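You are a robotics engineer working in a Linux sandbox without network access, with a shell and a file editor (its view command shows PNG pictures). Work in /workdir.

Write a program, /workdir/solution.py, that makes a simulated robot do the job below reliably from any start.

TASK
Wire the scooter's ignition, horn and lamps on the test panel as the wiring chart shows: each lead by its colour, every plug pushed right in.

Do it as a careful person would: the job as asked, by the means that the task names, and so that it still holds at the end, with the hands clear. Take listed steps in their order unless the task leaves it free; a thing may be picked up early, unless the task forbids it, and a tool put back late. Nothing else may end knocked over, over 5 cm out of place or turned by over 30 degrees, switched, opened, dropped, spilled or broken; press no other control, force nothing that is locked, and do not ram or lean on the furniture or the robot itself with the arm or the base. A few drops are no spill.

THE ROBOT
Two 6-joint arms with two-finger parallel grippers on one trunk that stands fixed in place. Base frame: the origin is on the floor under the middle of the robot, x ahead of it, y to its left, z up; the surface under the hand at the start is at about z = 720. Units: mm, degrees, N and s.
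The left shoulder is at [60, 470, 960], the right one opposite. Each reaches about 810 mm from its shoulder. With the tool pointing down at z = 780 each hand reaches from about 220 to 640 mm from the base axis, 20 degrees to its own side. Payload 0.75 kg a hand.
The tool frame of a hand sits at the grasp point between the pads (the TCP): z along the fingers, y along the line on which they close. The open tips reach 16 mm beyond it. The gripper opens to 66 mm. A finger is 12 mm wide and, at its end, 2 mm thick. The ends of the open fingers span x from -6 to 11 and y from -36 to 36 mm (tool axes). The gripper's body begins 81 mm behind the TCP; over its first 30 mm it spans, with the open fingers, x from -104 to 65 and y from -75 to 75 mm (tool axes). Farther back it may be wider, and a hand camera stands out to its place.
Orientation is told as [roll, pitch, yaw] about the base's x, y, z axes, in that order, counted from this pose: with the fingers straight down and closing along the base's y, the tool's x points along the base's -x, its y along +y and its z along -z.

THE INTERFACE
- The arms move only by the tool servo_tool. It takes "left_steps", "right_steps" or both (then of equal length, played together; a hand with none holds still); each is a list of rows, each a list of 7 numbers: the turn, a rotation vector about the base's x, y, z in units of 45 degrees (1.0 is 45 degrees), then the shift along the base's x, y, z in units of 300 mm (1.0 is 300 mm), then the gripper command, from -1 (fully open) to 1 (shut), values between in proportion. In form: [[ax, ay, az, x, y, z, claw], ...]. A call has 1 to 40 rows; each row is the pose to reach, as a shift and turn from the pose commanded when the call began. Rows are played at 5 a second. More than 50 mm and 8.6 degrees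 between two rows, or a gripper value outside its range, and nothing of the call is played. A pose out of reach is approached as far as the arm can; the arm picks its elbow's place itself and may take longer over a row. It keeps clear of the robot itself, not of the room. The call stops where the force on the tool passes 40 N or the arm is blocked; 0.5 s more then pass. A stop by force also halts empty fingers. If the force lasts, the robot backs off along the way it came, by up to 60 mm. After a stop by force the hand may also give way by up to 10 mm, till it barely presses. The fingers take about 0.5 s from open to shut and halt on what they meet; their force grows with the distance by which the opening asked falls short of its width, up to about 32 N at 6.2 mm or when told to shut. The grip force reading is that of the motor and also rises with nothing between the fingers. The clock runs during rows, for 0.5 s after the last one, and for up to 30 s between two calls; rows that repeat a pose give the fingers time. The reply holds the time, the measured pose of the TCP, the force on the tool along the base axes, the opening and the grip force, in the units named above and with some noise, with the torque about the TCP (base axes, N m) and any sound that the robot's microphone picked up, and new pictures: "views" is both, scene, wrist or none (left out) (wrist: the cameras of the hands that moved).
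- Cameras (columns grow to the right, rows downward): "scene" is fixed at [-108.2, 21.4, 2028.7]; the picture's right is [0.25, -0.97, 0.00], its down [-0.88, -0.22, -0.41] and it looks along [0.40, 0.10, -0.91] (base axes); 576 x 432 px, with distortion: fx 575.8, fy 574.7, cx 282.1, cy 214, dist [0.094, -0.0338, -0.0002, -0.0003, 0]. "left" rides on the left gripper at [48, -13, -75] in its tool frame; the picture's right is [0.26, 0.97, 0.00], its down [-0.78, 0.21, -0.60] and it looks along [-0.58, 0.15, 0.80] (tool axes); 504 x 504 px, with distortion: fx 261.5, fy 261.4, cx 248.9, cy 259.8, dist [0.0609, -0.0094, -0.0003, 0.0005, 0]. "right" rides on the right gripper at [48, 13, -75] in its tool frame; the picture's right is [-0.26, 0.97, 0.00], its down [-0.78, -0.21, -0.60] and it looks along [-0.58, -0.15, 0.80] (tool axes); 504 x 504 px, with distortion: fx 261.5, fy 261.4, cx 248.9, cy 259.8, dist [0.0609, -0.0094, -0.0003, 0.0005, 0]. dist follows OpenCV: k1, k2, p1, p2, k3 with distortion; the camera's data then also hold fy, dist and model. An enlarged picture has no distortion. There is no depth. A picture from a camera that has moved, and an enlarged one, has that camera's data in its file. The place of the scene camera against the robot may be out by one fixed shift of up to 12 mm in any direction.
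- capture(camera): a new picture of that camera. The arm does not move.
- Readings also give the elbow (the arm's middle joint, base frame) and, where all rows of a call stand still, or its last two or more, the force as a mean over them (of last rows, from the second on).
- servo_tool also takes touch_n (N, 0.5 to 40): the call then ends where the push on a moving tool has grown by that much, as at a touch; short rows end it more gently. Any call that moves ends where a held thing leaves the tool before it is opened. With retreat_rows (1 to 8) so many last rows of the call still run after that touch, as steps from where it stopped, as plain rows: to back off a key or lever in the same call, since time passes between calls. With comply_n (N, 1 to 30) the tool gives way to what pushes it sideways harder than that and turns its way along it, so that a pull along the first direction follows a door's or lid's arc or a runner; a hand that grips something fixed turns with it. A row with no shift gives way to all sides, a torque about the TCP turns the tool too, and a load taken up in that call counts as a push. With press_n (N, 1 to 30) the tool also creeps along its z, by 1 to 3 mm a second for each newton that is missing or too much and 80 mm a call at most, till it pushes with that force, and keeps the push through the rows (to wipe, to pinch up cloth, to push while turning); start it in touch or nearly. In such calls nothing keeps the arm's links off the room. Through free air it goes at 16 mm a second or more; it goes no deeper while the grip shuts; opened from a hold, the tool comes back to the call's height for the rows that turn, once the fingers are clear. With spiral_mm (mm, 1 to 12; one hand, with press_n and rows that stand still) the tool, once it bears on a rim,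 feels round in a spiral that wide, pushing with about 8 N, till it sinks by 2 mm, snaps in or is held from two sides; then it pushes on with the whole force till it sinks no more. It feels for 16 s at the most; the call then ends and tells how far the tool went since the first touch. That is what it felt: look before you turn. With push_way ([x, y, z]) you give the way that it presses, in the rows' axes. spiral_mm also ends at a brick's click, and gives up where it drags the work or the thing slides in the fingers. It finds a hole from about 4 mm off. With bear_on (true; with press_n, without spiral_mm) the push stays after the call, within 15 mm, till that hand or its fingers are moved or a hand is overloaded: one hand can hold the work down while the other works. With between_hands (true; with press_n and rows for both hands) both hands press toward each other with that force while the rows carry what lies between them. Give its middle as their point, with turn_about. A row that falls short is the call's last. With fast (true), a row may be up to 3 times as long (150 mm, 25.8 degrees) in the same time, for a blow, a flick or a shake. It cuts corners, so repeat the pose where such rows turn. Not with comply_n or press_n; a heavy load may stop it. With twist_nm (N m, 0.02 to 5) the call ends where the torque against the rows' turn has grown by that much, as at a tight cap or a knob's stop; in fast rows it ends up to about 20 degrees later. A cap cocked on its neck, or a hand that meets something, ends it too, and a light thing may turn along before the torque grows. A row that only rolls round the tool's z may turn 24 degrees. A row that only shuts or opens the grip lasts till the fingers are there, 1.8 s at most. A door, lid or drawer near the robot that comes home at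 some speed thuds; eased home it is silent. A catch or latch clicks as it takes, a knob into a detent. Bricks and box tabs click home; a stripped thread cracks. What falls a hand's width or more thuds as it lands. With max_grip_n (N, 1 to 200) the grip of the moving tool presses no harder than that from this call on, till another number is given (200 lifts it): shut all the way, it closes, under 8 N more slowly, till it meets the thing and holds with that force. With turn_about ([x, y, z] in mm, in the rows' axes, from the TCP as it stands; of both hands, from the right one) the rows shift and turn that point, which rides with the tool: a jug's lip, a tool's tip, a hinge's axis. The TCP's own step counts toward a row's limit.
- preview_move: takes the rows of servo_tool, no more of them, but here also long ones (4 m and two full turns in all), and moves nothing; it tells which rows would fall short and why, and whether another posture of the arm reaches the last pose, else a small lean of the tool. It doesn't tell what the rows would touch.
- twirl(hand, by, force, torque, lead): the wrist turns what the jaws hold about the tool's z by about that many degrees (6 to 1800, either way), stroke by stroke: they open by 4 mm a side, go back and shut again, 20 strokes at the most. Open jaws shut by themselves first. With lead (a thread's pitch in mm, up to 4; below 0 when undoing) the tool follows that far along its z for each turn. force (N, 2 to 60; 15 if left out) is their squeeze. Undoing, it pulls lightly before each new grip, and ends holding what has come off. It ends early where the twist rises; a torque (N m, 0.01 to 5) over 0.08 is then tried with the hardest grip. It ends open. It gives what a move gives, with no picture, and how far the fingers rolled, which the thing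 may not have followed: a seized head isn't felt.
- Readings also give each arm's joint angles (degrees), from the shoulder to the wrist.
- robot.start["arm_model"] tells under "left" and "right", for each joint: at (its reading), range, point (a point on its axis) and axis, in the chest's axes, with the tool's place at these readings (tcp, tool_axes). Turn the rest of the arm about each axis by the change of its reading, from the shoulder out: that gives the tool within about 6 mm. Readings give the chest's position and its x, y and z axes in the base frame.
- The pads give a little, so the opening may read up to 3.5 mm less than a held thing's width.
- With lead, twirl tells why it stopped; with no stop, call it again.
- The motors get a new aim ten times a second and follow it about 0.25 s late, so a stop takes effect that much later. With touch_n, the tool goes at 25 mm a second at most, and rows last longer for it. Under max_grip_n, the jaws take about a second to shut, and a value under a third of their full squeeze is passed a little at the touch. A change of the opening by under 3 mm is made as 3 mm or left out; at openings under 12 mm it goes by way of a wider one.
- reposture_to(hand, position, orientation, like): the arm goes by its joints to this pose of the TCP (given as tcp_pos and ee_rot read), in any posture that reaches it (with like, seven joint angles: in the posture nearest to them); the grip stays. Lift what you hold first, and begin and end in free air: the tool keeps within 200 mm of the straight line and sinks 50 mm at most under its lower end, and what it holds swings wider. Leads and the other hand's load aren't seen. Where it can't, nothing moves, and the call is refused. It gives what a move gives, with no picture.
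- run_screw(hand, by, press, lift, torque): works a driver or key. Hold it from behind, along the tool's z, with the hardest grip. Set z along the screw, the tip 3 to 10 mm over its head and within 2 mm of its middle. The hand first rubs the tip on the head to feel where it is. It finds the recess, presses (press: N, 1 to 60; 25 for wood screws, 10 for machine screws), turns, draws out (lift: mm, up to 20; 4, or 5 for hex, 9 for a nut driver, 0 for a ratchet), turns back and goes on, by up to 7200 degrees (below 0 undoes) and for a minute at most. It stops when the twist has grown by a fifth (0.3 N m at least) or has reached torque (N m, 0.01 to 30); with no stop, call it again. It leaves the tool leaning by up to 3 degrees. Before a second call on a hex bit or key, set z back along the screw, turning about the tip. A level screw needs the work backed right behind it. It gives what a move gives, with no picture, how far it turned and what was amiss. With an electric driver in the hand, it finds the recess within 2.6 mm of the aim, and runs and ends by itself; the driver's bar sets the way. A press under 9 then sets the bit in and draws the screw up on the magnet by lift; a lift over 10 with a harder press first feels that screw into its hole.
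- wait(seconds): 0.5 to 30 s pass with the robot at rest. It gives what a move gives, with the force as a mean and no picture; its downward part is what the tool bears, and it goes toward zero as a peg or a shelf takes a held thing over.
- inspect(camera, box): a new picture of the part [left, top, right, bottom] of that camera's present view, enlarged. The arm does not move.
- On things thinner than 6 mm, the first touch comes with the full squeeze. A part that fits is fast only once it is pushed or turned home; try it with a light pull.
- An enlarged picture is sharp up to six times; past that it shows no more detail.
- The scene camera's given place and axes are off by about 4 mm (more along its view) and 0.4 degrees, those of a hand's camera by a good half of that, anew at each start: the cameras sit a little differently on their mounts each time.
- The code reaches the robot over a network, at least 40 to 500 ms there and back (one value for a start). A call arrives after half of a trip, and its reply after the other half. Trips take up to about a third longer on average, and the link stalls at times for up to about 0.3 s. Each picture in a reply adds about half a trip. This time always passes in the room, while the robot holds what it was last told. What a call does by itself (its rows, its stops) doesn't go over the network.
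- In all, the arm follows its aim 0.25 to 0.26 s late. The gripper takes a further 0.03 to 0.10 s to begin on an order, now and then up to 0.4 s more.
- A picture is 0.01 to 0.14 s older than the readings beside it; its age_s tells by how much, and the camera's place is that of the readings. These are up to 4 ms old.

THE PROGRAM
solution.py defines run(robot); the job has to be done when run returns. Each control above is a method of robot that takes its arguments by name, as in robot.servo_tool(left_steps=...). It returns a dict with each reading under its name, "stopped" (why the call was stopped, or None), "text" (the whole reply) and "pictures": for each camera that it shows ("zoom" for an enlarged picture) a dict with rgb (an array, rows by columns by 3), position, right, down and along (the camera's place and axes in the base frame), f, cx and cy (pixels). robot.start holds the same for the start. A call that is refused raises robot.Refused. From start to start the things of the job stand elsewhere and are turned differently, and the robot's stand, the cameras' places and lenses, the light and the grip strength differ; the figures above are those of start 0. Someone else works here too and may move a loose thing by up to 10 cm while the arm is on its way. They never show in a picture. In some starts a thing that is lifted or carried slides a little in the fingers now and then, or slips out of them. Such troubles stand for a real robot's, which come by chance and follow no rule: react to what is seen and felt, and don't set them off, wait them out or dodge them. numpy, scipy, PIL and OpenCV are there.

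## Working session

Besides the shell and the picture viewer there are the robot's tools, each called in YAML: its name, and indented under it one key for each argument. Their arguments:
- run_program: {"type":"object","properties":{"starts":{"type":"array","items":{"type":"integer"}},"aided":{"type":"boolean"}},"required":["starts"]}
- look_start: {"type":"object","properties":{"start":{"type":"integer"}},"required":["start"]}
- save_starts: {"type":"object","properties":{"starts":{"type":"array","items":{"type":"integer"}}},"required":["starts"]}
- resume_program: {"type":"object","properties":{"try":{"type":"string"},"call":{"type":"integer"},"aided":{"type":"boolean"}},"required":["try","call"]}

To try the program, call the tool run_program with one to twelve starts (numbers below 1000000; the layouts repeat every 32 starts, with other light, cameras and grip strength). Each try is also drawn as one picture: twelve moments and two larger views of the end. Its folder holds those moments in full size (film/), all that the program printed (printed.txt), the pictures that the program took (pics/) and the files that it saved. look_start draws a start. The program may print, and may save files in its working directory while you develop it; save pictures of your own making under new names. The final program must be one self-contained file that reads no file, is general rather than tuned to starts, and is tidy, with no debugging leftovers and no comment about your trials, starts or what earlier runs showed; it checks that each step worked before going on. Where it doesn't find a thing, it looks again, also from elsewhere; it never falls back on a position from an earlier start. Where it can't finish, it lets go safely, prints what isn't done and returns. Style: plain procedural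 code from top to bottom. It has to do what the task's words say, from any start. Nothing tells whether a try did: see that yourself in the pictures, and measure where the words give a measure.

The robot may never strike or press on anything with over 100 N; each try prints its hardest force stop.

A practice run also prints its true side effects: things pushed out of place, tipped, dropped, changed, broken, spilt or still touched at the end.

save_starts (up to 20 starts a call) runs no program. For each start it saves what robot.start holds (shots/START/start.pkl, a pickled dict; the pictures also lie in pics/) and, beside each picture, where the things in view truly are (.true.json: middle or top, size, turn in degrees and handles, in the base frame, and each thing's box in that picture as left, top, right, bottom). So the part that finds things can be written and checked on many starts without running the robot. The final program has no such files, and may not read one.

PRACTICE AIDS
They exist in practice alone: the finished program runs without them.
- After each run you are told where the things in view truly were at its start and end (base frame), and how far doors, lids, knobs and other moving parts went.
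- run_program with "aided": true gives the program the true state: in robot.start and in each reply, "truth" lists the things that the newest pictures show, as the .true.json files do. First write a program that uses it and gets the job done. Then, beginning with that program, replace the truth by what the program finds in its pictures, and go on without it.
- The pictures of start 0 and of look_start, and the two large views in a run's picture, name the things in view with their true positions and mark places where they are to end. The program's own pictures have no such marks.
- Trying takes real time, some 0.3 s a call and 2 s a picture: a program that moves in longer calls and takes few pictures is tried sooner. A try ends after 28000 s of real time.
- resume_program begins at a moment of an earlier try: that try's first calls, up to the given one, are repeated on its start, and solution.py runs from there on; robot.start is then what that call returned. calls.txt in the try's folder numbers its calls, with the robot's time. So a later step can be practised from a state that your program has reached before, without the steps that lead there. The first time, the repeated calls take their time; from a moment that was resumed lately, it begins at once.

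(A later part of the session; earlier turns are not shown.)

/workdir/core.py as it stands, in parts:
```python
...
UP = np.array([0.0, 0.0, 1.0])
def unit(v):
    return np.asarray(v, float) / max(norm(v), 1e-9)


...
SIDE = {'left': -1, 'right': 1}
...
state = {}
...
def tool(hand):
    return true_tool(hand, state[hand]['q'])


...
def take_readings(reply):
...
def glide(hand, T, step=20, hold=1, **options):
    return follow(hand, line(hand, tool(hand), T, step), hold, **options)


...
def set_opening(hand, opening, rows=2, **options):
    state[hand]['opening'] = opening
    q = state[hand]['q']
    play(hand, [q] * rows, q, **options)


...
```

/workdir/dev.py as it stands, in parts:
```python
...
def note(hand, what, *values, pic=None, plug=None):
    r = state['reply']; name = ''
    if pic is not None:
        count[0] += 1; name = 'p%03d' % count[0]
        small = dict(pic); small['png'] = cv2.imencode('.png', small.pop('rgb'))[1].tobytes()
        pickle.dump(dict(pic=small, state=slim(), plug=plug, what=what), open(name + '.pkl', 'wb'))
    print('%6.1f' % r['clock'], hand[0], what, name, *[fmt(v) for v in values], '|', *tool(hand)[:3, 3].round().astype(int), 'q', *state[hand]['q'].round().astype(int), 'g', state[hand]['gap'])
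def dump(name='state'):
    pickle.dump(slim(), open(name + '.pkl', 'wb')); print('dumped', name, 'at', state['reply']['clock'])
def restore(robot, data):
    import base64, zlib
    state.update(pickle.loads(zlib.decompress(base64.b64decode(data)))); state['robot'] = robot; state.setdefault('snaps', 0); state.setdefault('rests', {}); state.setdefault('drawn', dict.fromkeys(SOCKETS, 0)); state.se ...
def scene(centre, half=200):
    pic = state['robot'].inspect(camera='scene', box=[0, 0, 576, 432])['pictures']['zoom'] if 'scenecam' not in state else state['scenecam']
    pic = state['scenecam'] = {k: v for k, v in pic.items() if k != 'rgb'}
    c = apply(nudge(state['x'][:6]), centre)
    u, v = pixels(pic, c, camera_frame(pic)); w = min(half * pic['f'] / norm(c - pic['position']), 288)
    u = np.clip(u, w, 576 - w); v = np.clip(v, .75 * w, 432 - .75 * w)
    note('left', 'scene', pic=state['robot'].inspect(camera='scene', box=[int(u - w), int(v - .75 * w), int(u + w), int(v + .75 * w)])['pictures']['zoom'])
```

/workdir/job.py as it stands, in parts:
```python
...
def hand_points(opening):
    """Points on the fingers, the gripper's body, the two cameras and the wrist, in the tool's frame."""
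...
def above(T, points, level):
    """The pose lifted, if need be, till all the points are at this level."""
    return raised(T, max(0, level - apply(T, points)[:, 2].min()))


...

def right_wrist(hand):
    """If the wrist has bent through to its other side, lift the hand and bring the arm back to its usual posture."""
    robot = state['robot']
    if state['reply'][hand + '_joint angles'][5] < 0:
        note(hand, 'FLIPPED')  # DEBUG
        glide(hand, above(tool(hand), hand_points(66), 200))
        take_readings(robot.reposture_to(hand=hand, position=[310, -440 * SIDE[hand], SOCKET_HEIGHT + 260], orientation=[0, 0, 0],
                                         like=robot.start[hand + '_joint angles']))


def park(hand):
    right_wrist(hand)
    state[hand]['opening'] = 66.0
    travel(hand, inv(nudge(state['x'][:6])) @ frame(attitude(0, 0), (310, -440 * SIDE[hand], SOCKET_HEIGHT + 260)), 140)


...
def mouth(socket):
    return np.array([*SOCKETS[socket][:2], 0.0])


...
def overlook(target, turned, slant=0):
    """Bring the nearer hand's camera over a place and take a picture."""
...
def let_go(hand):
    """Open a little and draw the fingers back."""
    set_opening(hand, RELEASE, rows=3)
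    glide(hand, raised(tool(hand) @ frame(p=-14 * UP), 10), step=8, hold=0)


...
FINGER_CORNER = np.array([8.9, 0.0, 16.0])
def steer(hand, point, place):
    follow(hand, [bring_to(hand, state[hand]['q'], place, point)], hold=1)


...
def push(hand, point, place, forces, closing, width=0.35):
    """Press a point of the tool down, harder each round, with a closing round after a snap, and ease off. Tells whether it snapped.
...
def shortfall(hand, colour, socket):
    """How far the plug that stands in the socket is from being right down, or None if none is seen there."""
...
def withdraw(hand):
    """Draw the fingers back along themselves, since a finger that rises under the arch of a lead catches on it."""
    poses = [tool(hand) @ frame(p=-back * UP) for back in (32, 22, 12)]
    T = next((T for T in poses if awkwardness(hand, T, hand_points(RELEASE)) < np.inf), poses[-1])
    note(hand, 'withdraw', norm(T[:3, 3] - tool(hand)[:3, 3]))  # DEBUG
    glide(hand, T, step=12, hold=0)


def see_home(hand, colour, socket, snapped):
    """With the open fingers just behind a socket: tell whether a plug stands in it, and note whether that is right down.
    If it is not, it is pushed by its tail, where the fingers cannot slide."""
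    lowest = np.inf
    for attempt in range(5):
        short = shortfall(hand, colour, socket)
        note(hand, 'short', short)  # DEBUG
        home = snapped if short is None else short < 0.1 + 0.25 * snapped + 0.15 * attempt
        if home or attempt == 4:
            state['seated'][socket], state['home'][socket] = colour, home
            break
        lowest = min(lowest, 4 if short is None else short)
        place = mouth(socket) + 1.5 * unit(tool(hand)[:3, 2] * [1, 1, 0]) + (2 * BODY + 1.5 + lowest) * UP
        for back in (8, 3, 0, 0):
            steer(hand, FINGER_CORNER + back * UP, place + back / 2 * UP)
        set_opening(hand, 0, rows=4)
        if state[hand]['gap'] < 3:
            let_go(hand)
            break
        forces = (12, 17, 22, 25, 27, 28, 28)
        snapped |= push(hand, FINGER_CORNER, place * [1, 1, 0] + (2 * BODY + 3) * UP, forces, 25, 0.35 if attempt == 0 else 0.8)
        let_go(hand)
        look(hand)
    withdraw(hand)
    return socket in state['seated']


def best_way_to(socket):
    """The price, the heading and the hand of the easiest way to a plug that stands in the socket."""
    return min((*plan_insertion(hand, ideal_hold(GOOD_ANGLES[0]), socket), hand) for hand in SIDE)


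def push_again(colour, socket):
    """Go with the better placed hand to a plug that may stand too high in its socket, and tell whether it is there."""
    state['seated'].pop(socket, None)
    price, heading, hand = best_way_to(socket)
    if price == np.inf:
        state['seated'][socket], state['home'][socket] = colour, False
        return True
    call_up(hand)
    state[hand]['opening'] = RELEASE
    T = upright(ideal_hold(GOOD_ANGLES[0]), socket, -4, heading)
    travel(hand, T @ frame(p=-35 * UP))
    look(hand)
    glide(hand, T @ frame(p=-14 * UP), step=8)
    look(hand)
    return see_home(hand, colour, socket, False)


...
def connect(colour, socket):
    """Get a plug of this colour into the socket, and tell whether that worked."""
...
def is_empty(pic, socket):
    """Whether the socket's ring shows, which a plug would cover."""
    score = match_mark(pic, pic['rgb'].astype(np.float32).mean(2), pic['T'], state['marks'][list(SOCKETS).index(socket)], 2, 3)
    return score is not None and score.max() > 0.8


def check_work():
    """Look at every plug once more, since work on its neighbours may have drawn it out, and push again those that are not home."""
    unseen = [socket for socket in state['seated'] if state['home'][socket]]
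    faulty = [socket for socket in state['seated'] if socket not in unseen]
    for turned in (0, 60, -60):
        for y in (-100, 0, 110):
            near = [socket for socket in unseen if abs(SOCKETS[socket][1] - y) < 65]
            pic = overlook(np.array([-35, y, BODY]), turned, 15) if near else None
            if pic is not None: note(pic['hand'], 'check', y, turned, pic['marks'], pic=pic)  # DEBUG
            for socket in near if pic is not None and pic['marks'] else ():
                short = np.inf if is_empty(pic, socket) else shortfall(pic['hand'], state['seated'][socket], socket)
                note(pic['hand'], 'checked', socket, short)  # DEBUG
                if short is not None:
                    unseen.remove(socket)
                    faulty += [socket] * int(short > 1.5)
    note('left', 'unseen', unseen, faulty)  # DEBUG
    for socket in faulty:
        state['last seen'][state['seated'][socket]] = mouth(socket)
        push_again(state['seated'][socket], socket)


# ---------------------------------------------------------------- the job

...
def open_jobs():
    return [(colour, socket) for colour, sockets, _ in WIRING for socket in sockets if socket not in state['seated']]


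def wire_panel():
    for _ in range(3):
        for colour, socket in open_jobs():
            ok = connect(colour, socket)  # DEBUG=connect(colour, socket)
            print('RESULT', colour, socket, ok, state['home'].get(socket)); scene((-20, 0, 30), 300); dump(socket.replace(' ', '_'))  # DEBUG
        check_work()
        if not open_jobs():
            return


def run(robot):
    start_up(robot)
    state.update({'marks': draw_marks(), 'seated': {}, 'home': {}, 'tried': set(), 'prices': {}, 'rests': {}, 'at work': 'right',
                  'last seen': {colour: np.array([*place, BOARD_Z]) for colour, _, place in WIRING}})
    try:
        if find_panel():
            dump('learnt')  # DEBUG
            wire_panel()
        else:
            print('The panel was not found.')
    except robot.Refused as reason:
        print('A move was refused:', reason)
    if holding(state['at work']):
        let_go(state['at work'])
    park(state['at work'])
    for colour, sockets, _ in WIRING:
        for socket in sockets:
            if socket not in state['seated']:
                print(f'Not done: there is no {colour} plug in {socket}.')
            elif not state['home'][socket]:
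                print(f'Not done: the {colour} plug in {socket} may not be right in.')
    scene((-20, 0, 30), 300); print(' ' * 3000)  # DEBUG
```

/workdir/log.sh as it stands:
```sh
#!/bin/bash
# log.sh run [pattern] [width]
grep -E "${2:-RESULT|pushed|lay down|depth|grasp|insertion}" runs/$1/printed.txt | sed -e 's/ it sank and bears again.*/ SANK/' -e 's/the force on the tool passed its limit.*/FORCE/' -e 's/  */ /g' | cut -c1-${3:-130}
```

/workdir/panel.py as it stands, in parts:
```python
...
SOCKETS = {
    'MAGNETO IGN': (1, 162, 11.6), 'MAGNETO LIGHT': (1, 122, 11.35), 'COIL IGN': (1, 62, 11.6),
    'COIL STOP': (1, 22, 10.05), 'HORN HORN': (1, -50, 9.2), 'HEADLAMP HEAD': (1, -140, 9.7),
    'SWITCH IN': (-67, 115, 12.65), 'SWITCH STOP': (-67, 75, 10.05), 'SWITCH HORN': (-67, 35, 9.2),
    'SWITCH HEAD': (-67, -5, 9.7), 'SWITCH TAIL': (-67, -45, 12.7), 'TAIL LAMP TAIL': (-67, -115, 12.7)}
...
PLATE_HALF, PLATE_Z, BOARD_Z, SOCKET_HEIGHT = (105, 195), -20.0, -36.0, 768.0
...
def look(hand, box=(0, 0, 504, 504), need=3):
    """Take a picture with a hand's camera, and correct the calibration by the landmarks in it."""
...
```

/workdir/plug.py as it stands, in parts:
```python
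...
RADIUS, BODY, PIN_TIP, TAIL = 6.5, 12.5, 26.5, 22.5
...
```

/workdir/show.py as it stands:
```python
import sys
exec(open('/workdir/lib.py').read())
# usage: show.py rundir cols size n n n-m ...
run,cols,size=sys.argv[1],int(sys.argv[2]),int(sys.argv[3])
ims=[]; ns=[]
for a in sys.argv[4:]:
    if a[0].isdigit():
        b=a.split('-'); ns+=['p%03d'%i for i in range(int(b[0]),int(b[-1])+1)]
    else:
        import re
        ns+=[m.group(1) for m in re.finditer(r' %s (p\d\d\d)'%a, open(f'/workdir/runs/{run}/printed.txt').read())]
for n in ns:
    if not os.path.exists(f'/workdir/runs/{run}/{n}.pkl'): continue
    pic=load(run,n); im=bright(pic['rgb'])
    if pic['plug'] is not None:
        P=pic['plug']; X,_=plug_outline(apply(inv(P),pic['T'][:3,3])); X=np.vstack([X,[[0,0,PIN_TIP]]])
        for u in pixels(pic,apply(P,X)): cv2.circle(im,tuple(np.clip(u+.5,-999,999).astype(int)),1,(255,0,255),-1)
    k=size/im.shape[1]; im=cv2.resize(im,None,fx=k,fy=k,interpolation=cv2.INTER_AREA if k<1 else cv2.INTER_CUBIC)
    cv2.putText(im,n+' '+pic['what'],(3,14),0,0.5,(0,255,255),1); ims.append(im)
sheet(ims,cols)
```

resume_program:
  try: "runs/035_start67"
  call: 497

```text
start 67: the program ran to its end; ended at 994 s after 93 calls; force stops 0; side effects: none; picture: runs/039_start67/film.png
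truly, at the start (base frame, mm): red lead middle [483.0, 416.0, 735.0]; red plug middle [459.0, 332.0, 739.0], turned 0.0 degrees; red plug middle [507.0, 332.0, 739.0], turned 0.0 degrees; yellow lead middle [394.0, 416.0, 735.0]; yellow plug middle [369.0, 333.0, 739.0], turned 0.0 degrees; yellow plug middle [417.0, 332.0, 739.0], turned 0.0 degrees; white lead middle [303.0, 417.0, 735.0]; white plug middle [279.0, 333.0, 739.0], turned 0.0 degrees; white plug middle [327.0, 333.0, 739.0], turned 0.0 degrees; green lead middle [479.0, -253.0, 735.0]; green plug middle [455.0, -169.0, 739.0], turned 0.0 degrees; green plug middle [503.0, -169.0, 739.0], turned 0.0 degrees; blue lead middle [389.0, -252.0, 735.0]; blue plug middle [365.0, -168.0, 739.0], turned 0.0 degrees; blue plug middle [413.0, -169.0, 739.0], turned 0.0 degrees; purple lead middle [298.0, -252.0, 735.0]
truly, at the end (base frame, mm): red lead middle [434.0, 205.0, 837.0]; red plug middle [396.0, 243.0, 779.0], turned -160.0 degrees; red plug middle [395.0, 144.0, 779.0], turned -120.0 degrees; yellow lead middle [373.0, 224.0, 853.0]; yellow plug middle [327.0, 197.0, 779.0], turned -151.0 degrees; yellow plug middle [395.0, 203.0, 779.0], turned -165.0 degrees; white lead middle [381.0, 154.0, 801.0]; white plug middle [327.0, 157.0, 779.0], turned 87.0 degrees; white plug middle [395.0, 103.0, 779.0], turned -151.0 degrees; green lead middle [394.0, 78.0, 797.0]; green plug middle [394.0, 32.0, 781.0], turned 16.0 degrees; green plug middle [327.0, 117.0, 779.0], turned -126.0 degrees; blue lead middle [382.0, 14.0, 798.0]; blue plug middle [394.0, -58.0, 779.0], turned 21.0 degrees; blue plug middle [327.0, 77.0, 779.0], turned -67.0 degrees; purple lead middle [357.0, 9.0, 796.0]
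7 83 35 -114 g 25.8
 917.3 r withdraw  32.00 | -64 -63 43 q 49 39 97 83 35 -114 g 25.8
RESULT purple SWITCH TAIL True True
 918.9 l scene p016 | -94 356 271 q -9 -20 114 4 88 -7 g 65.7
dumped SWITCH_TAIL at 918.9
 924.1 r overlook p017 [-138.0 -245.0 -36.0] 28 | -132 -235 148 q 57 9 106 0 66 2 g 65.7
 924.1 r plug p018 purple 0.99 0.85 [-61.5 -211.3 -23.0] [-0.30 -0.85 -0.44] | -132 -235 148 q 57 9 106 0 66 2 g 65.7
 924.1 l options  ((5.26, right)) | -94 356 271 q -9 -20 114 4 88 -7 g 65.7
 924.1 r grasp  5.26 (32, 56, -12, 0) [-61.5 -211.3 -23.0] -109.19 | -132 -235 148 q 57 9 106 0 66 2 g 65.7
 929.4 r plug p019 purple 0.99 0.91 [-61.2 -212.0 -23.2] [-0.31 -0.85 -0.43] | -53 -212 27 q 47 39 84 7 71 -31 g 31.7
 931.2 r plug p020 purple 0.92 0.93 [-61.3 -212.0 -23.4] [-0.31 -0.85 -0.43] | -57 -210 -3 q 48 43 84 7 68 -30 g 31.7
 935.0 r down  [-0.2 0.3 0.2 0.4 1.0 1.3] | -59 -209 -12 q 48 44 85 7 67 -29 g 31.7
 938.1 r held p021 0.77 2.08 True [0.5 0.1 11.9] 55.55 | -59 -210 16 q 48 40 85 7 70 -30 g 12.5
 938.1 r insertion  2.21 90 | -59 -210 16 q 48 40 85 7 70 -30 g 12.5
 943.5 r held p022 0.74 0.48 True [0.7 -0.1 12.2] 56.33 | -62 -121 59 q 44 32 113 106 40 -137 g 12.5
 946.0 r over p023 14 | -68 -126 43 q 44 34 114 108 41 -140 g 12.5
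 946.0 r held p024 0.74 0.53 True [0.9 0.1 12.4] 56.95 | -68 -126 43 q 44 34 114 108 41 -140 g 12.5
 952.7 r enter  [-0.7 -0.7 2.1] [-0.3 -0.0 2.7] [0.96 0.27 -0.50] [0.7 1.3 -1.6] | -66 -124 33 q 44 36 113 108 41 -140 g 12.5
 961.8 r pushed  B 3 [1.2 0.7 -4.4] 8  4 [1.2 0.9 -7.4] 8  9 [0.7 0.4 -9.7] 13  13 [0.1 0.2 -11.1] 13  | -66 -124 23 q 43 37 112 108 42 -141 g 12.5
 962.8 r held p025 0.71 2.12 True [-0.6 0.1 11.0] 55.57 | -66 -125 23 q 43 37 112 108 42 -141 g 12.5
 966.7 r plug p026 purple 0.58 0.86 [-66.2 -115.4 17.1] [-0.03 0.01 -1.00] | -63 -133 41 q 42 34 114 105 43 -139 g 25.6
 966.7 r short  4.54 | -63 -133 41 q 42 34 114 105 43 -139 g 25.6
 981.0 r pushed  B 12 [1.7 1.4 30.5] 14  17 [-0.1 0.4 27.1] 17 * 25 [-0.5 0.3 26.4] 24 * | -67 -122 43 q 43 35 113 107 43 -141 g 7.0
 985.1 r plug p027 purple 0.56 0.86 [-67.3 -115.3 13.0] [0.01 0.02 -1.00] | -67 -132 61 q 42 31 115 105 43 -140 g 26.2
 985.1 r short  0.34 | -67 -132 61 q 42 31 115 105 43 -140 g 26.2
 985.1 r withdraw  32.00 | -67 -132 61 q 42 31 115 105 43 -140 g 26.2
RESULT purple TAIL LAMP TAIL True True
 987.0 l scene p028 | -94 356 271 q -9 -20 114 4 88 -7 g 65.7
dumped TAIL_LAMP_TAIL at 987.0
 993.6 l scene p029 | -94 356 271 q -9 -20 114 4 88 -7 g 65.7
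```

```bash
cd /workdir; ./log.sh 039_start67 "RESULT|grasp|STOP|rest|options|insertion|wave|short|withdraw|pushed|enter" 200 | head -60; python3 show.py 039_start67 4 480 scene
```

```text
 850.3 r withdraw 32.00 | -68 -18 61 q 53 42 88 80 35 -106 g 26.2
 856.5 l options ((3.62, right), (4.83, right)) | -94 356 270 q -9 -19 114 4 88 -7 g 65.7
 856.5 r grasp 4.83 (32, 50, 0, 0) [-69.3 -252.1 -28.2] 89.89 | -62 -247 150 q 48 15 98 0 69 2 g 65.9
 874.0 r wave ([-66.5 -263.1 280.0], -90.00) | -66 -263 9 q 31 26 128 86 35 44 g 12.7
 878.5 r wave ([-142.8 -258.2 280.0], -90.00) | -65 -266 290 q 42 2 88 8 85 132 g 12.7
 880.6 r wave ([-137.3 -243.1 209.0], -90.00) | -141 -265 296 q 52 -8 99 6 83 142 g 12.7
 882.7 r wave ([-112.7 -175.5 180.0], -90.00) | -139 -250 221 q 53 -3 108 7 69 141 g 12.7
 884.7 r wave ([-89.8 -112.5 125.0], -90.00) | -114 -184 187 q 56 11 96 7 67 144 g 12.7
 886.8 r insertion 1.92 95 | -91 -119 135 q 58 26 84 6 64 147 g 12.7
 902.3 r enter [-0.8 -1.3 3.4] [0.1 -0.1 1.7] [0.1 0.7 -1.2] [0.2 1.1 -1.9] | -66 -53 37 q 50 41 95 85 35 -114 g 12.7
 913.6 r pushed B 3 [0.5 0.3 -6.4] 4 4 [0.8 0.3 -8.9] 9 9 [-0.2 0.4 -11.8] 10 13 [-1.1 0.0 -13.8] 10 * 17 [-1.1 -0.2 -13.9] 17 * | -66 -53 25 q 50 42 94 85 35 -115 g 12.7
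 917.3 r short -0.66 | -64 -63 43 q 49 39 97 83 35 -114 g 25.8
 917.3 r withdraw 32.00 | -64 -63 43 q 49 39 97 83 35 -114 g 25.8
RESULT purple SWITCH TAIL True True
 924.1 l options ((5.26, right)) | -94 356 271 q -9 -20 114 4 88 -7 g 65.7
 924.1 r grasp 5.26 (32, 56, -12, 0) [-61.5 -211.3 -23.0] -109.19 | -132 -235 148 q 57 9 106 0 66 2 g 65.7
 938.1 r insertion 2.21 90 | -59 -210 16 q 48 40 85 7 70 -30 g 12.5
 952.7 r enter [-0.7 -0.7 2.1] [-0.3 -0.0 2.7] [0.96 0.27 -0.50] [0.7 1.3 -1.6] | -66 -124 33 q 44 36 113 108 41 -140 g 12.5
 961.8 r pushed B 3 [1.2 0.7 -4.4] 8 4 [1.2 0.9 -7.4] 8 9 [0.7 0.4 -9.7] 13 13 [0.1 0.2 -11.1] 13 | -66 -124 23 q 43 37 112 108 42 -141 g 12.5
 966.7 r short 4.54 | -63 -133 41 q 42 34 114 105 43 -139 g 25.6
 981.0 r pushed B 12 [1.7 1.4 30.5] 14 17 [-0.1 0.4 27.1] 17 * 25 [-0.5 0.3 26.4] 24 * | -67 -122 43 q 43 35 113 107 43 -141 g 7.0
 985.1 r short 0.34 | -67 -132 61 q 42 31 115 105 43 -140 g 26.2
 985.1 r withdraw 32.00 | -67 -132 61 q 42 31 115 105 43 -140 g 26.2
RESULT purple TAIL LAMP TAIL True True
```

View /workdir/tmp/m.png

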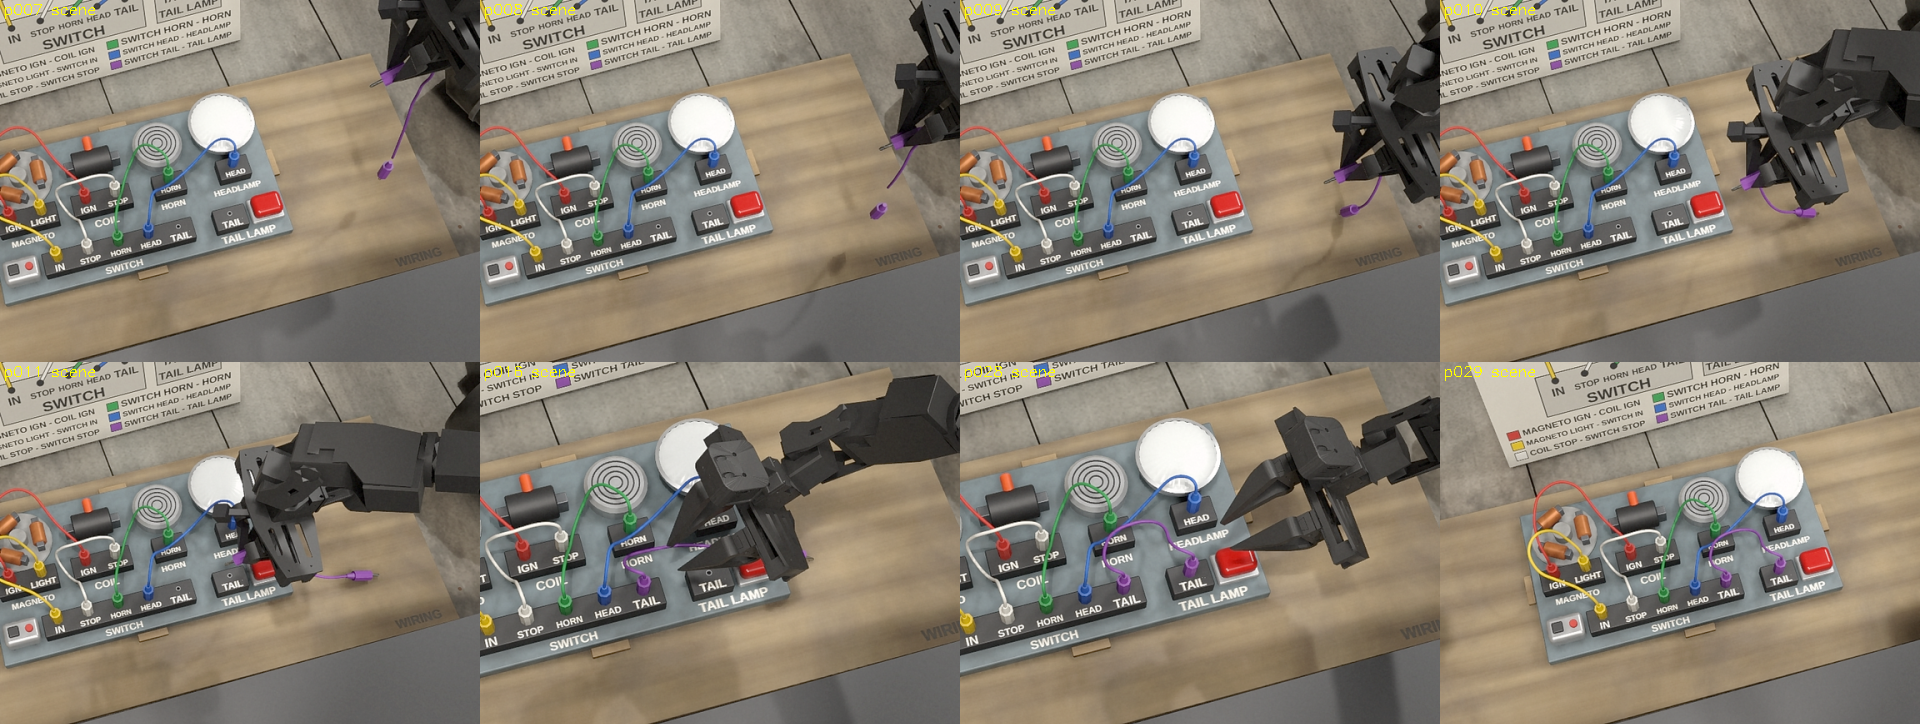

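```bash
cd /workdir && for r in 57 65 67 77 81 87; do echo "== $r"; grep -E " checked " runs/035_start$r/printed.txt | sed -e 's/  */ /g' -e 's/ |.*//' | awk '{printf "%s_%s:%s ", $(NF-2), $(NF-1), $NF} END {print ""}'; done; for r in 65 87; do echo; ./log.sh 035_start$r "RESULT|pushed|short|insertion|over |enter|plug p" 230 | awk '/RESULT red MAGNETO/{f=1} f{print} /RESULT red COIL/{exit}' | cut -c1-220; done
```

```text
== 57
HORN_HORN:0.49 HEADLAMP_HEAD:None LAMP_TAIL:None SWITCH_TAIL:None COIL_IGN:0.80 COIL_STOP:0.25 SWITCH_HORN:None SWITCH_HEAD:None SWITCH_TAIL:None MAGNETO_IGN:None MAGNETO_LIGHT:0.60 SWITCH_IN:None SWITCH_STOP:None HEADLAMP_HEAD:None LAMP_TAIL:None SWITCH_TAIL:0.60 SWITCH_HORN:None SWITCH_HEAD:None MAGNETO_IGN:0.48 SWITCH_IN:None SWITCH_STOP:None HEADLAMP_HEAD:0.32 LAMP_TAIL:None SWITCH_HORN:None SWITCH_HEAD:None SWITCH_IN:None SWITCH_STOP:0.25 
== 65
HORN_HORN:0.88 HEADLAMP_HEAD:0.26 LAMP_TAIL:0.26 COIL_IGN:1.79 COIL_STOP:1.18 SWITCH_HORN:None SWITCH_HEAD:None MAGNETO_IGN:None MAGNETO_LIGHT:0.58 SWITCH_IN:None SWITCH_STOP:None SWITCH_HORN:None SWITCH_HEAD:None MAGNETO_IGN:0.23 SWITCH_IN:None SWITCH_STOP:None SWITCH_HORN:None SWITCH_HEAD:None SWITCH_IN:None SWITCH_STOP:0.42 HORN_HORN:0.95 HEADLAMP_HEAD:0.30 LAMP_TAIL:0.32 COIL_STOP:1.01 SWITCH_HORN:None SWITCH_HEAD:None COIL_IGN:1.21 MAGNETO_IGN:0.60 MAGNETO_LIGHT:0.54 SWITCH_IN:None SWITCH_STOP:None SWITCH_HORN:None SWITCH_HEAD:None SWITCH_IN:None SWITCH_STOP:None SWITCH_HORN:None SWITCH_HEAD:None SWITCH_IN:None SWITCH_STOP:0.36 HORN_HORN:0.77 HEADLAMP_HEAD:0.23 LAMP_TAIL:0.15 COIL_STOP:0.78 SWITCH_HORN:None SWITCH_HEAD:None COIL_IGN:0.84 MAGNETO_IGN:0.72 MAGNETO_LIGHT:0.82 SWITCH_IN:None SWITCH_STOP:None SWITCH_HORN:None SWITCH_HEAD:None SWITCH_IN:None SWITCH_STOP:None SWITCH_HORN:None SWITCH_HEAD:None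 SWITCH_IN:None SWITCH_STOP:0.44 
== 67
HORN_HORN:2.26 HEADLAMP_HEAD:None LAMP_TAIL:None SWITCH_TAIL:0.49 COIL_IGN:1.33 COIL_STOP:0.50 SWITCH_HORN:None SWITCH_HEAD:None MAGNETO_IGN:None MAGNETO_LIGHT:1.01 SWITCH_IN:None SWITCH_STOP:None HEADLAMP_HEAD:0.12 LAMP_TAIL:None SWITCH_HORN:None SWITCH_HEAD:None MAGNETO_IGN:0.47 SWITCH_IN:None SWITCH_STOP:None LAMP_TAIL:None SWITCH_HORN:0.32 SWITCH_HEAD:0.35 SWITCH_IN:None SWITCH_STOP:0.01 
== 77
HORN_HORN:0.53 HEADLAMP_HEAD:0.43 LAMP_TAIL:0.36 SWITCH_TAIL:0.25 COIL_IGN:0.62 COIL_STOP:0.40 SWITCH_HORN:0.48 SWITCH_HEAD:0.21 MAGNETO_IGN:0.72 MAGNETO_LIGHT:0.57 SWITCH_IN:None SWITCH_STOP:None SWITCH_IN:None SWITCH_STOP:None SWITCH_IN:None SWITCH_STOP:0.24 
== 81
HORN_HORN:0.94 HEADLAMP_HEAD:None LAMP_TAIL:None SWITCH_TAIL:None COIL_IGN:0.55 COIL_STOP:0.23 SWITCH_HORN:0.42 SWITCH_HEAD:0.44 SWITCH_TAIL:None MAGNETO_IGN:None MAGNETO_LIGHT:0.81 SWITCH_IN:None SWITCH_STOP:None HEADLAMP_HEAD:None LAMP_TAIL:None SWITCH_TAIL:0.72 MAGNETO_IGN:0.51 SWITCH_IN:None SWITCH_STOP:None HEADLAMP_HEAD:0.31 LAMP_TAIL:None SWITCH_IN:None SWITCH_STOP:0.03 
== 87
HORN_HORN:0.93 HEADLAMP_HEAD:None LAMP_TAIL:None SWITCH_TAIL:0.75 COIL_IGN:1.46 COIL_STOP:0.20 SWITCH_HORN:0.26 SWITCH_HEAD:0.81 MAGNETO_IGN:0.67 MAGNETO_LIGHT:1.23 SWITCH_IN:None SWITCH_STOP:None HEADLAMP_HEAD:0.94 LAMP_TAIL:None SWITCH_IN:None SWITCH_STOP:None LAMP_TAIL:0.07 SWITCH_IN:None SWITCH_STOP:0.39 

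RESULT red MAGNETO IGN True True
 113.0 l plug p024 red 1.00 0.81 [99.5 228.7 -28.0] [0.96 -0.29 -0.01] | 72 257 142 q -6 35 68 -2 64 -2 g 66.1
 126.8 l plug p025 red 1.00 0.81 [100.0 228.7 -27.6] [0.95 -0.30 -0.03] | 89 236 19 q -4 42 86 -30 27 -148 g 23.8
 128.8 l plug p026 red 0.89 0.89 [100.1 228.6 -28.3] [0.95 -0.30 -0.02] | 91 236 -7 q -4 45 86 -35 23 -143 g 23.8
 136.5 l insertion 0.17 15 | 91 231 9 q -5 43 86 -34 24 -144 g 12.6
 147.8 l over p029 5 | -8 59 46 q -44 41 97 87 48 -130 g 12.6
 156.7 l enter [-1.1 -0.1 2.0] [-0.5 -0.7 3.2] [1.1 -1.7 0.4] [0.9 -0.5 -1.9] | -7 59 36 q -44 43 97 87 48 -129 g 12.6
 175.6 l pushed B 3 [0.7 0.2 -4.2] 5 4 [0.8 0.2 -5.7] 6 5 [0.5 0.1 -7.4] 10 9 [0.3 0.1 -8.5] 10 13 [0.2 0.2 -9.0] 14 17 [-0.1 0.2 -9.8] 17 20 [0.0 0.3 -10.2] 20 22 [-0.0 0.2 -10.7] 22 | -8 59 27 q -44 44 97 89 49 -133 g 
 180.0 l plug p032 red 1.00 0.79 [0.3 61.8 16.3] [0.03 0.02 -1.00] | -17 57 45 q -45 41 99 87 49 -131 g 25.5
 180.0 l short 3.60 | -17 57 45 q -45 41 99 87 49 -131 g 25.5
 204.2 l pushed B 12 [1.2 0.9 31.4] 15 17 [0.3 1.6 31.5] 20 22 [-0.0 1.8 31.4] 25 25 [-0.1 1.9 31.2] 29 27 [-0.2 2.0 30.8] 30 28 [-0.2 2.1 30.8] 31 28 [-0.2 2.1 30.5] 32 | -6 62 46 q -44 42 99 92 50 -136 g 5.2
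 208.2 l plug p033 red 1.00 0.80 [0.5 62.4 15.1] [0.02 -0.01 -1.00] | -17 59 63 q -46 39 101 90 51 -134 g 25.5
 208.2 l short 2.47 | -17 59 63 q -46 39 101 90 51 -134 g 25.5
 231.9 l pushed B 12 [1.2 0.7 29.8] 12 17 [0.5 1.3 29.6] 17 22 [-0.0 1.6 29.0] 23 25 [-0.2 1.8 28.9] 28 27 [-0.2 1.8 28.7] 30 28 [-0.3 1.9 28.6] 30 28 [-0.4 1.8 28.5] 30 | -7 62 44 q -45 43 98 93 51 -139 g 5.9
 235.9 l plug p034 red 1.00 0.82 [0.3 62.3 14.0] [0.03 -0.01 -1.00] | -16 59 63 q -46 40 100 91 52 -138 g 26.2
 235.9 l short 1.23 | -16 59 63 q -46 40 100 91 52 -138 g 26.2
 252.5 l pushed B 12 [0.4 0.8 27.3] 10 17 [0.0 0.7 27.2] 16 22 [-0.4 1.0 26.8] 22 * 17 [-0.3 0.9 26.7] 17 * | -7 61 42 q -45 44 97 92 53 -138 g 6.6
 256.6 l plug p035 red 1.00 0.86 [0.3 62.2 13.4] [0.03 -0.00 -1.00] | -15 56 61 q -46 41 99 90 53 -136 g 25.5
 256.6 l short 0.65 | -15 56 61 q -46 41 99 90 53 -136 g 25.5
RESULT red COIL IGN True True

RESULT red MAGNETO IGN True True
 132.1 l plug p026 red 1.00 0.79 [100.5 229.0 -27.2] [0.95 -0.30 -0.01] | 71 257 144 q -7 7 112 0 48 -1 g 65.8
 142.9 l plug p027 red 0.99 0.77 [100.9 228.6 -28.0] [0.95 -0.30 -0.02] | 92 243 24 q 0 23 128 -105 22 -67 g 23.8
 146.1 l plug p028 red 0.96 0.77 [101.1 228.3 -28.8] [0.95 -0.30 -0.01] | 90 235 -10 q -1 30 129 -125 25 -47 g 23.8
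 154.5 l insertion 0.00 25 | 95 231 11 q -2 26 129 -120 24 -53 g 12.5
 165.9 l over p031 8 | -8 58 46 q -60 29 117 70 56 -139 g 12.8
 175.4 l enter [0.5 -1.5 2.8] [1.4 -2.1 5.0] [0.8 -0.6 1.2] [0.2 0.6 -1.9] | -8 58 34 q -60 31 117 70 56 -140 g 12.8
 188.9 l pushed B 3 [-0.6 0.4 -6.5] 6 4 [-0.3 0.5 -9.2] 12 9 [-0.4 0.4 -9.7] 18 13 [-0.4 0.7 -10.3] 20 17 [-0.5 0.7 -11.1] 21 20 [-1.3 0.4 -13.9] 21 | -9 57 22 q -60 34 115 70 57 -140 g 12.8
 193.5 l plug p034 red 0.99 0.81 [0.6 61.7 13.8] [0.00 0.03 -1.00] | -17 52 39 q -62 31 115 67 58 -137 g 25.8
 193.5 l short 1.11 | -17 52 39 q -62 31 115 67 58 -137 g 25.8
 206.4 l pushed B 12 [0.8 0.0 27.8] 13 17 [-0.9 0.9 26.9] 18 * 17 [-1.0 0.9 26.9] 17 * | -4 61 44 q -59 31 115 67 59 -138 g 6.5
 210.0 l plug p035 red 0.99 0.76 [0.9 62.8 12.8] [0.01 -0.02 -1.00] | -12 55 62 q -61 28 114 64 61 -135 g 26.5
 210.0 l short 0.55 | -12 55 62 q -61 28 114 64 61 -135 g 26.5
RESULT red COIL IGN True True
```

```bash
cd /workdir && python3 - <<'E'
s=open('job.py').read()
old=s[s.index('def see_home('):s.index('def best_way_to(')]
new='''def see_home(hand, colour, socket, snapped):
    """With the open fingers just behind a socket: tell whether a plug stands in it, and note whether that is right down.
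    If it is not, it is pushed by its tail, where the fingers cannot slide. One that needs several pushes is visited again later."""
    lowest = np.inf
    for attempt in range(5):
        short = shortfall(hand, colour, socket)
        note(hand, 'short', short)  # DEBUG
        home = snapped if short is None else short < 0.1 + 0.25 * snapped or lowest - 0.25 < short < 0.7
        if home or attempt == 4:
            state['seated'][socket], state['home'][socket] = colour, home
            state['doubtful'][socket] = not home or (attempt > 1 and (short is None or short > 0.1))
            break
        lowest = min(lowest, 4 if short is None else short)
        place = mouth(socket) + 1.5 * unit(tool(hand)[:3, 2] * [1, 1, 0]) + (2 * BODY + 1.5 + lowest) * UP
        for back in (8, 3, 0, 0):
            steer(hand, FINGER_CORNER + back * UP, place + back / 2 * UP)
        set_opening(hand, 0, rows=4)
        if state[hand]['gap'] < 3:
            let_go(hand)
            break
        forces = (12, 17, 22, 25, 27, 28, 28)
        snapped |= push(hand, FINGER_CORNER, place * [1, 1, 0] + (2 * BODY + 3) * UP, forces, 25, 0.35 if attempt == 0 else 0.8)
        let_go(hand)
        look(hand)
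    withdraw(hand)
    return socket in state['seated']


'''
s=s.replace(old,new)
s=s.replace("""        state['seated'][socket], state['home'][socket] = colour, False
        return True
""","""        state['seated'][socket], state['home'][socket], state['doubtful'][socket] = colour, False, False
        return True
""")
old=s[s.index('def check_work('):s.index('# ---------------------------------------------------------------- the job')]
new='''def faulty_sockets():
    """Look at every plug once more, since work on its neighbours may have drawn it out, and tell which may not be home."""
    faulty = [socket for socket in state['seated'] if state['doubtful'][socket]]
    unseen = [socket for socket in state['seated'] if socket not in faulty]
    for turned in (0, 60, -60):
        for y in (-100, 0, 110):
            near = [socket for socket in unseen if abs(SOCKETS[socket][1] - y) < 65]
            pic = overlook(np.array([-35, y, BODY]), turned, 15) if near else None
            if pic is not None: note(pic['hand'], 'check', y, turned, pic['marks'], pic=pic)  # DEBUG
            for socket in near if pic is not None and pic['marks'] else ():
                short = np.inf if is_empty(pic, socket) else shortfall(pic['hand'], state['seated'][socket], socket)
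                note(pic['hand'], 'checked', socket, short)  # DEBUG
                if short is not None:
                    unseen.remove(socket)
                    faulty += [socket] * int(short > 1.5)
    note('left', 'unseen', unseen, faulty)  # DEBUG
    return faulty


'''
s=s.replace(old,new)
old=s[s.index('def wire_panel('):s.index('def run(')]
new='''def wire_panel():
    for _ in range(3):
        for colour, socket in open_jobs():
            ok = connect(colour, socket)  # DEBUG=connect(colour, socket)
            print('RESULT', colour, socket, ok, state['home'].get(socket), state['doubtful'].get(socket)); scene((-20, 0, 30), 300); dump(socket.replace(' ', '_'))  # DEBUG
        faulty = faulty_sockets()
        if not faulty and not open_jobs():
            return
        for socket in faulty:
            state['last seen'][state['seated'][socket]] = mouth(socket)
            push_again(state['seated'][socket], socket)


'''
s=s.replace(old,new)
s=s.replace("'home': {}, 'tried'","'home': {}, 'doubtful': {}, 'tried'")
old=s[s.index('def right_wrist('):s.index('def park(')]
new='''def right_wrist(hand):
    """If the wrist has bent through to its other side, lift the hand and bring the arm back to its usual posture."""
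    robot = state['robot']
    if state['reply'][hand + '_joint angles'][5] < 0:
        note(hand, 'FLIPPED')  # DEBUG
        glide(hand, above(tool(hand), hand_points(66), 200))
        try:
            take_readings(robot.reposture_to(hand=hand, position=[310, -440 * SIDE[hand], SOCKET_HEIGHT + 260], orientation=[0, 0, 0],
                                             like=robot.start[hand + '_joint angles']))
        except robot.Refused as reason:
            print(f'The {hand} arm stays in its posture:', reason)


'''
s=s.replace(old,new)
open('job.py','w').write(s)
s=open('dev.py').read()
s=s.replace("state.setdefault('rests', {});","state.setdefault('rests', {}); state.setdefault('doubtful', {s: False for s in state['seated']});")
open('dev.py','w').write(s)
E
cat > final.py <<'E'
"""Build the tidy solution.py from the parts."""
import re, py_compile, sys
out = []
for name in ('core.py', 'panel.py', 'plug.py', 'job.py'):
    for line in open('/workdir/' + name).read().split('\n')[:-1]:
        m = re.search(r'  # DEBUG(=(.*))?$', line)
        if not m: out.append(line)
        elif m.group(2): out.append(re.match(' *', line).group(0) + m.group(2))
target = sys.argv[1] if len(sys.argv) > 1 else '/workdir/solution.py'
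open(target, 'w').write('\n'.join(out) + '\n')
py_compile.compile(target, doraise=True)
E
python3 final.py tmp/final.py && wc -l tmp/final.py && grep -nE "note\(|dump\(|scene\(|DEBUG|trail" tmp/final.py; cat t23.py; ./mk.sh empty.py; python3 t23.py; cp job.py job_v10.py
```

```text
1425 tmp/final.py
exec(open('/workdir/lib.py').read())
pic=load('027_start5','p006'); print({k:v for k,v in state['right'].items()})
import ast,builtins
src=open('solution.py').read(); tree=ast.parse(src)
g={n.id for n in ast.walk(tree) if isinstance(n,ast.Name) and isinstance(n.ctx,ast.Store)}|{n.name for n in ast.walk(tree) if isinstance(n,ast.FunctionDef)}|{n.arg for n in ast.walk(tree) if isinstance(n,ast.arg)}|set(dir(builtins))
print({n.id for n in ast.walk(tree) if isinstance(n,ast.Name)}-g)
{'shoulder': array([  60., -470.,  960.]), 'opening': 66.0, 'plug': None, 'slack': array([ 0.1 , -0.79,  0.22, -0.1 , -0.1 , -0.05]), 'seen_at': array([59.46, 32.47, 86.91,  8.14, 28.69, -4.8 ]), 'mount': array([[ -0.26,  -0.78,  -0.58,  47.7 ],
       [  0.97,  -0.21,  -0.15,  12.65],
       [  0.  ,  -0.6 ,   0.8 , -75.25],
       [  0.  ,   0.  ,   0.  ,   1.  ]]), 'q': array([59.46, 32.47, 86.91,  8.14, 28.69, -4.8 ]), 'gap': 66.1, 'force': array([ 3.2,  6.9, -1.3])}
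{'cv2', 'Rotation', 'gaussian_filter1d', 'reason', 'np', 'pickle', 'zlib', 'base64'}
```

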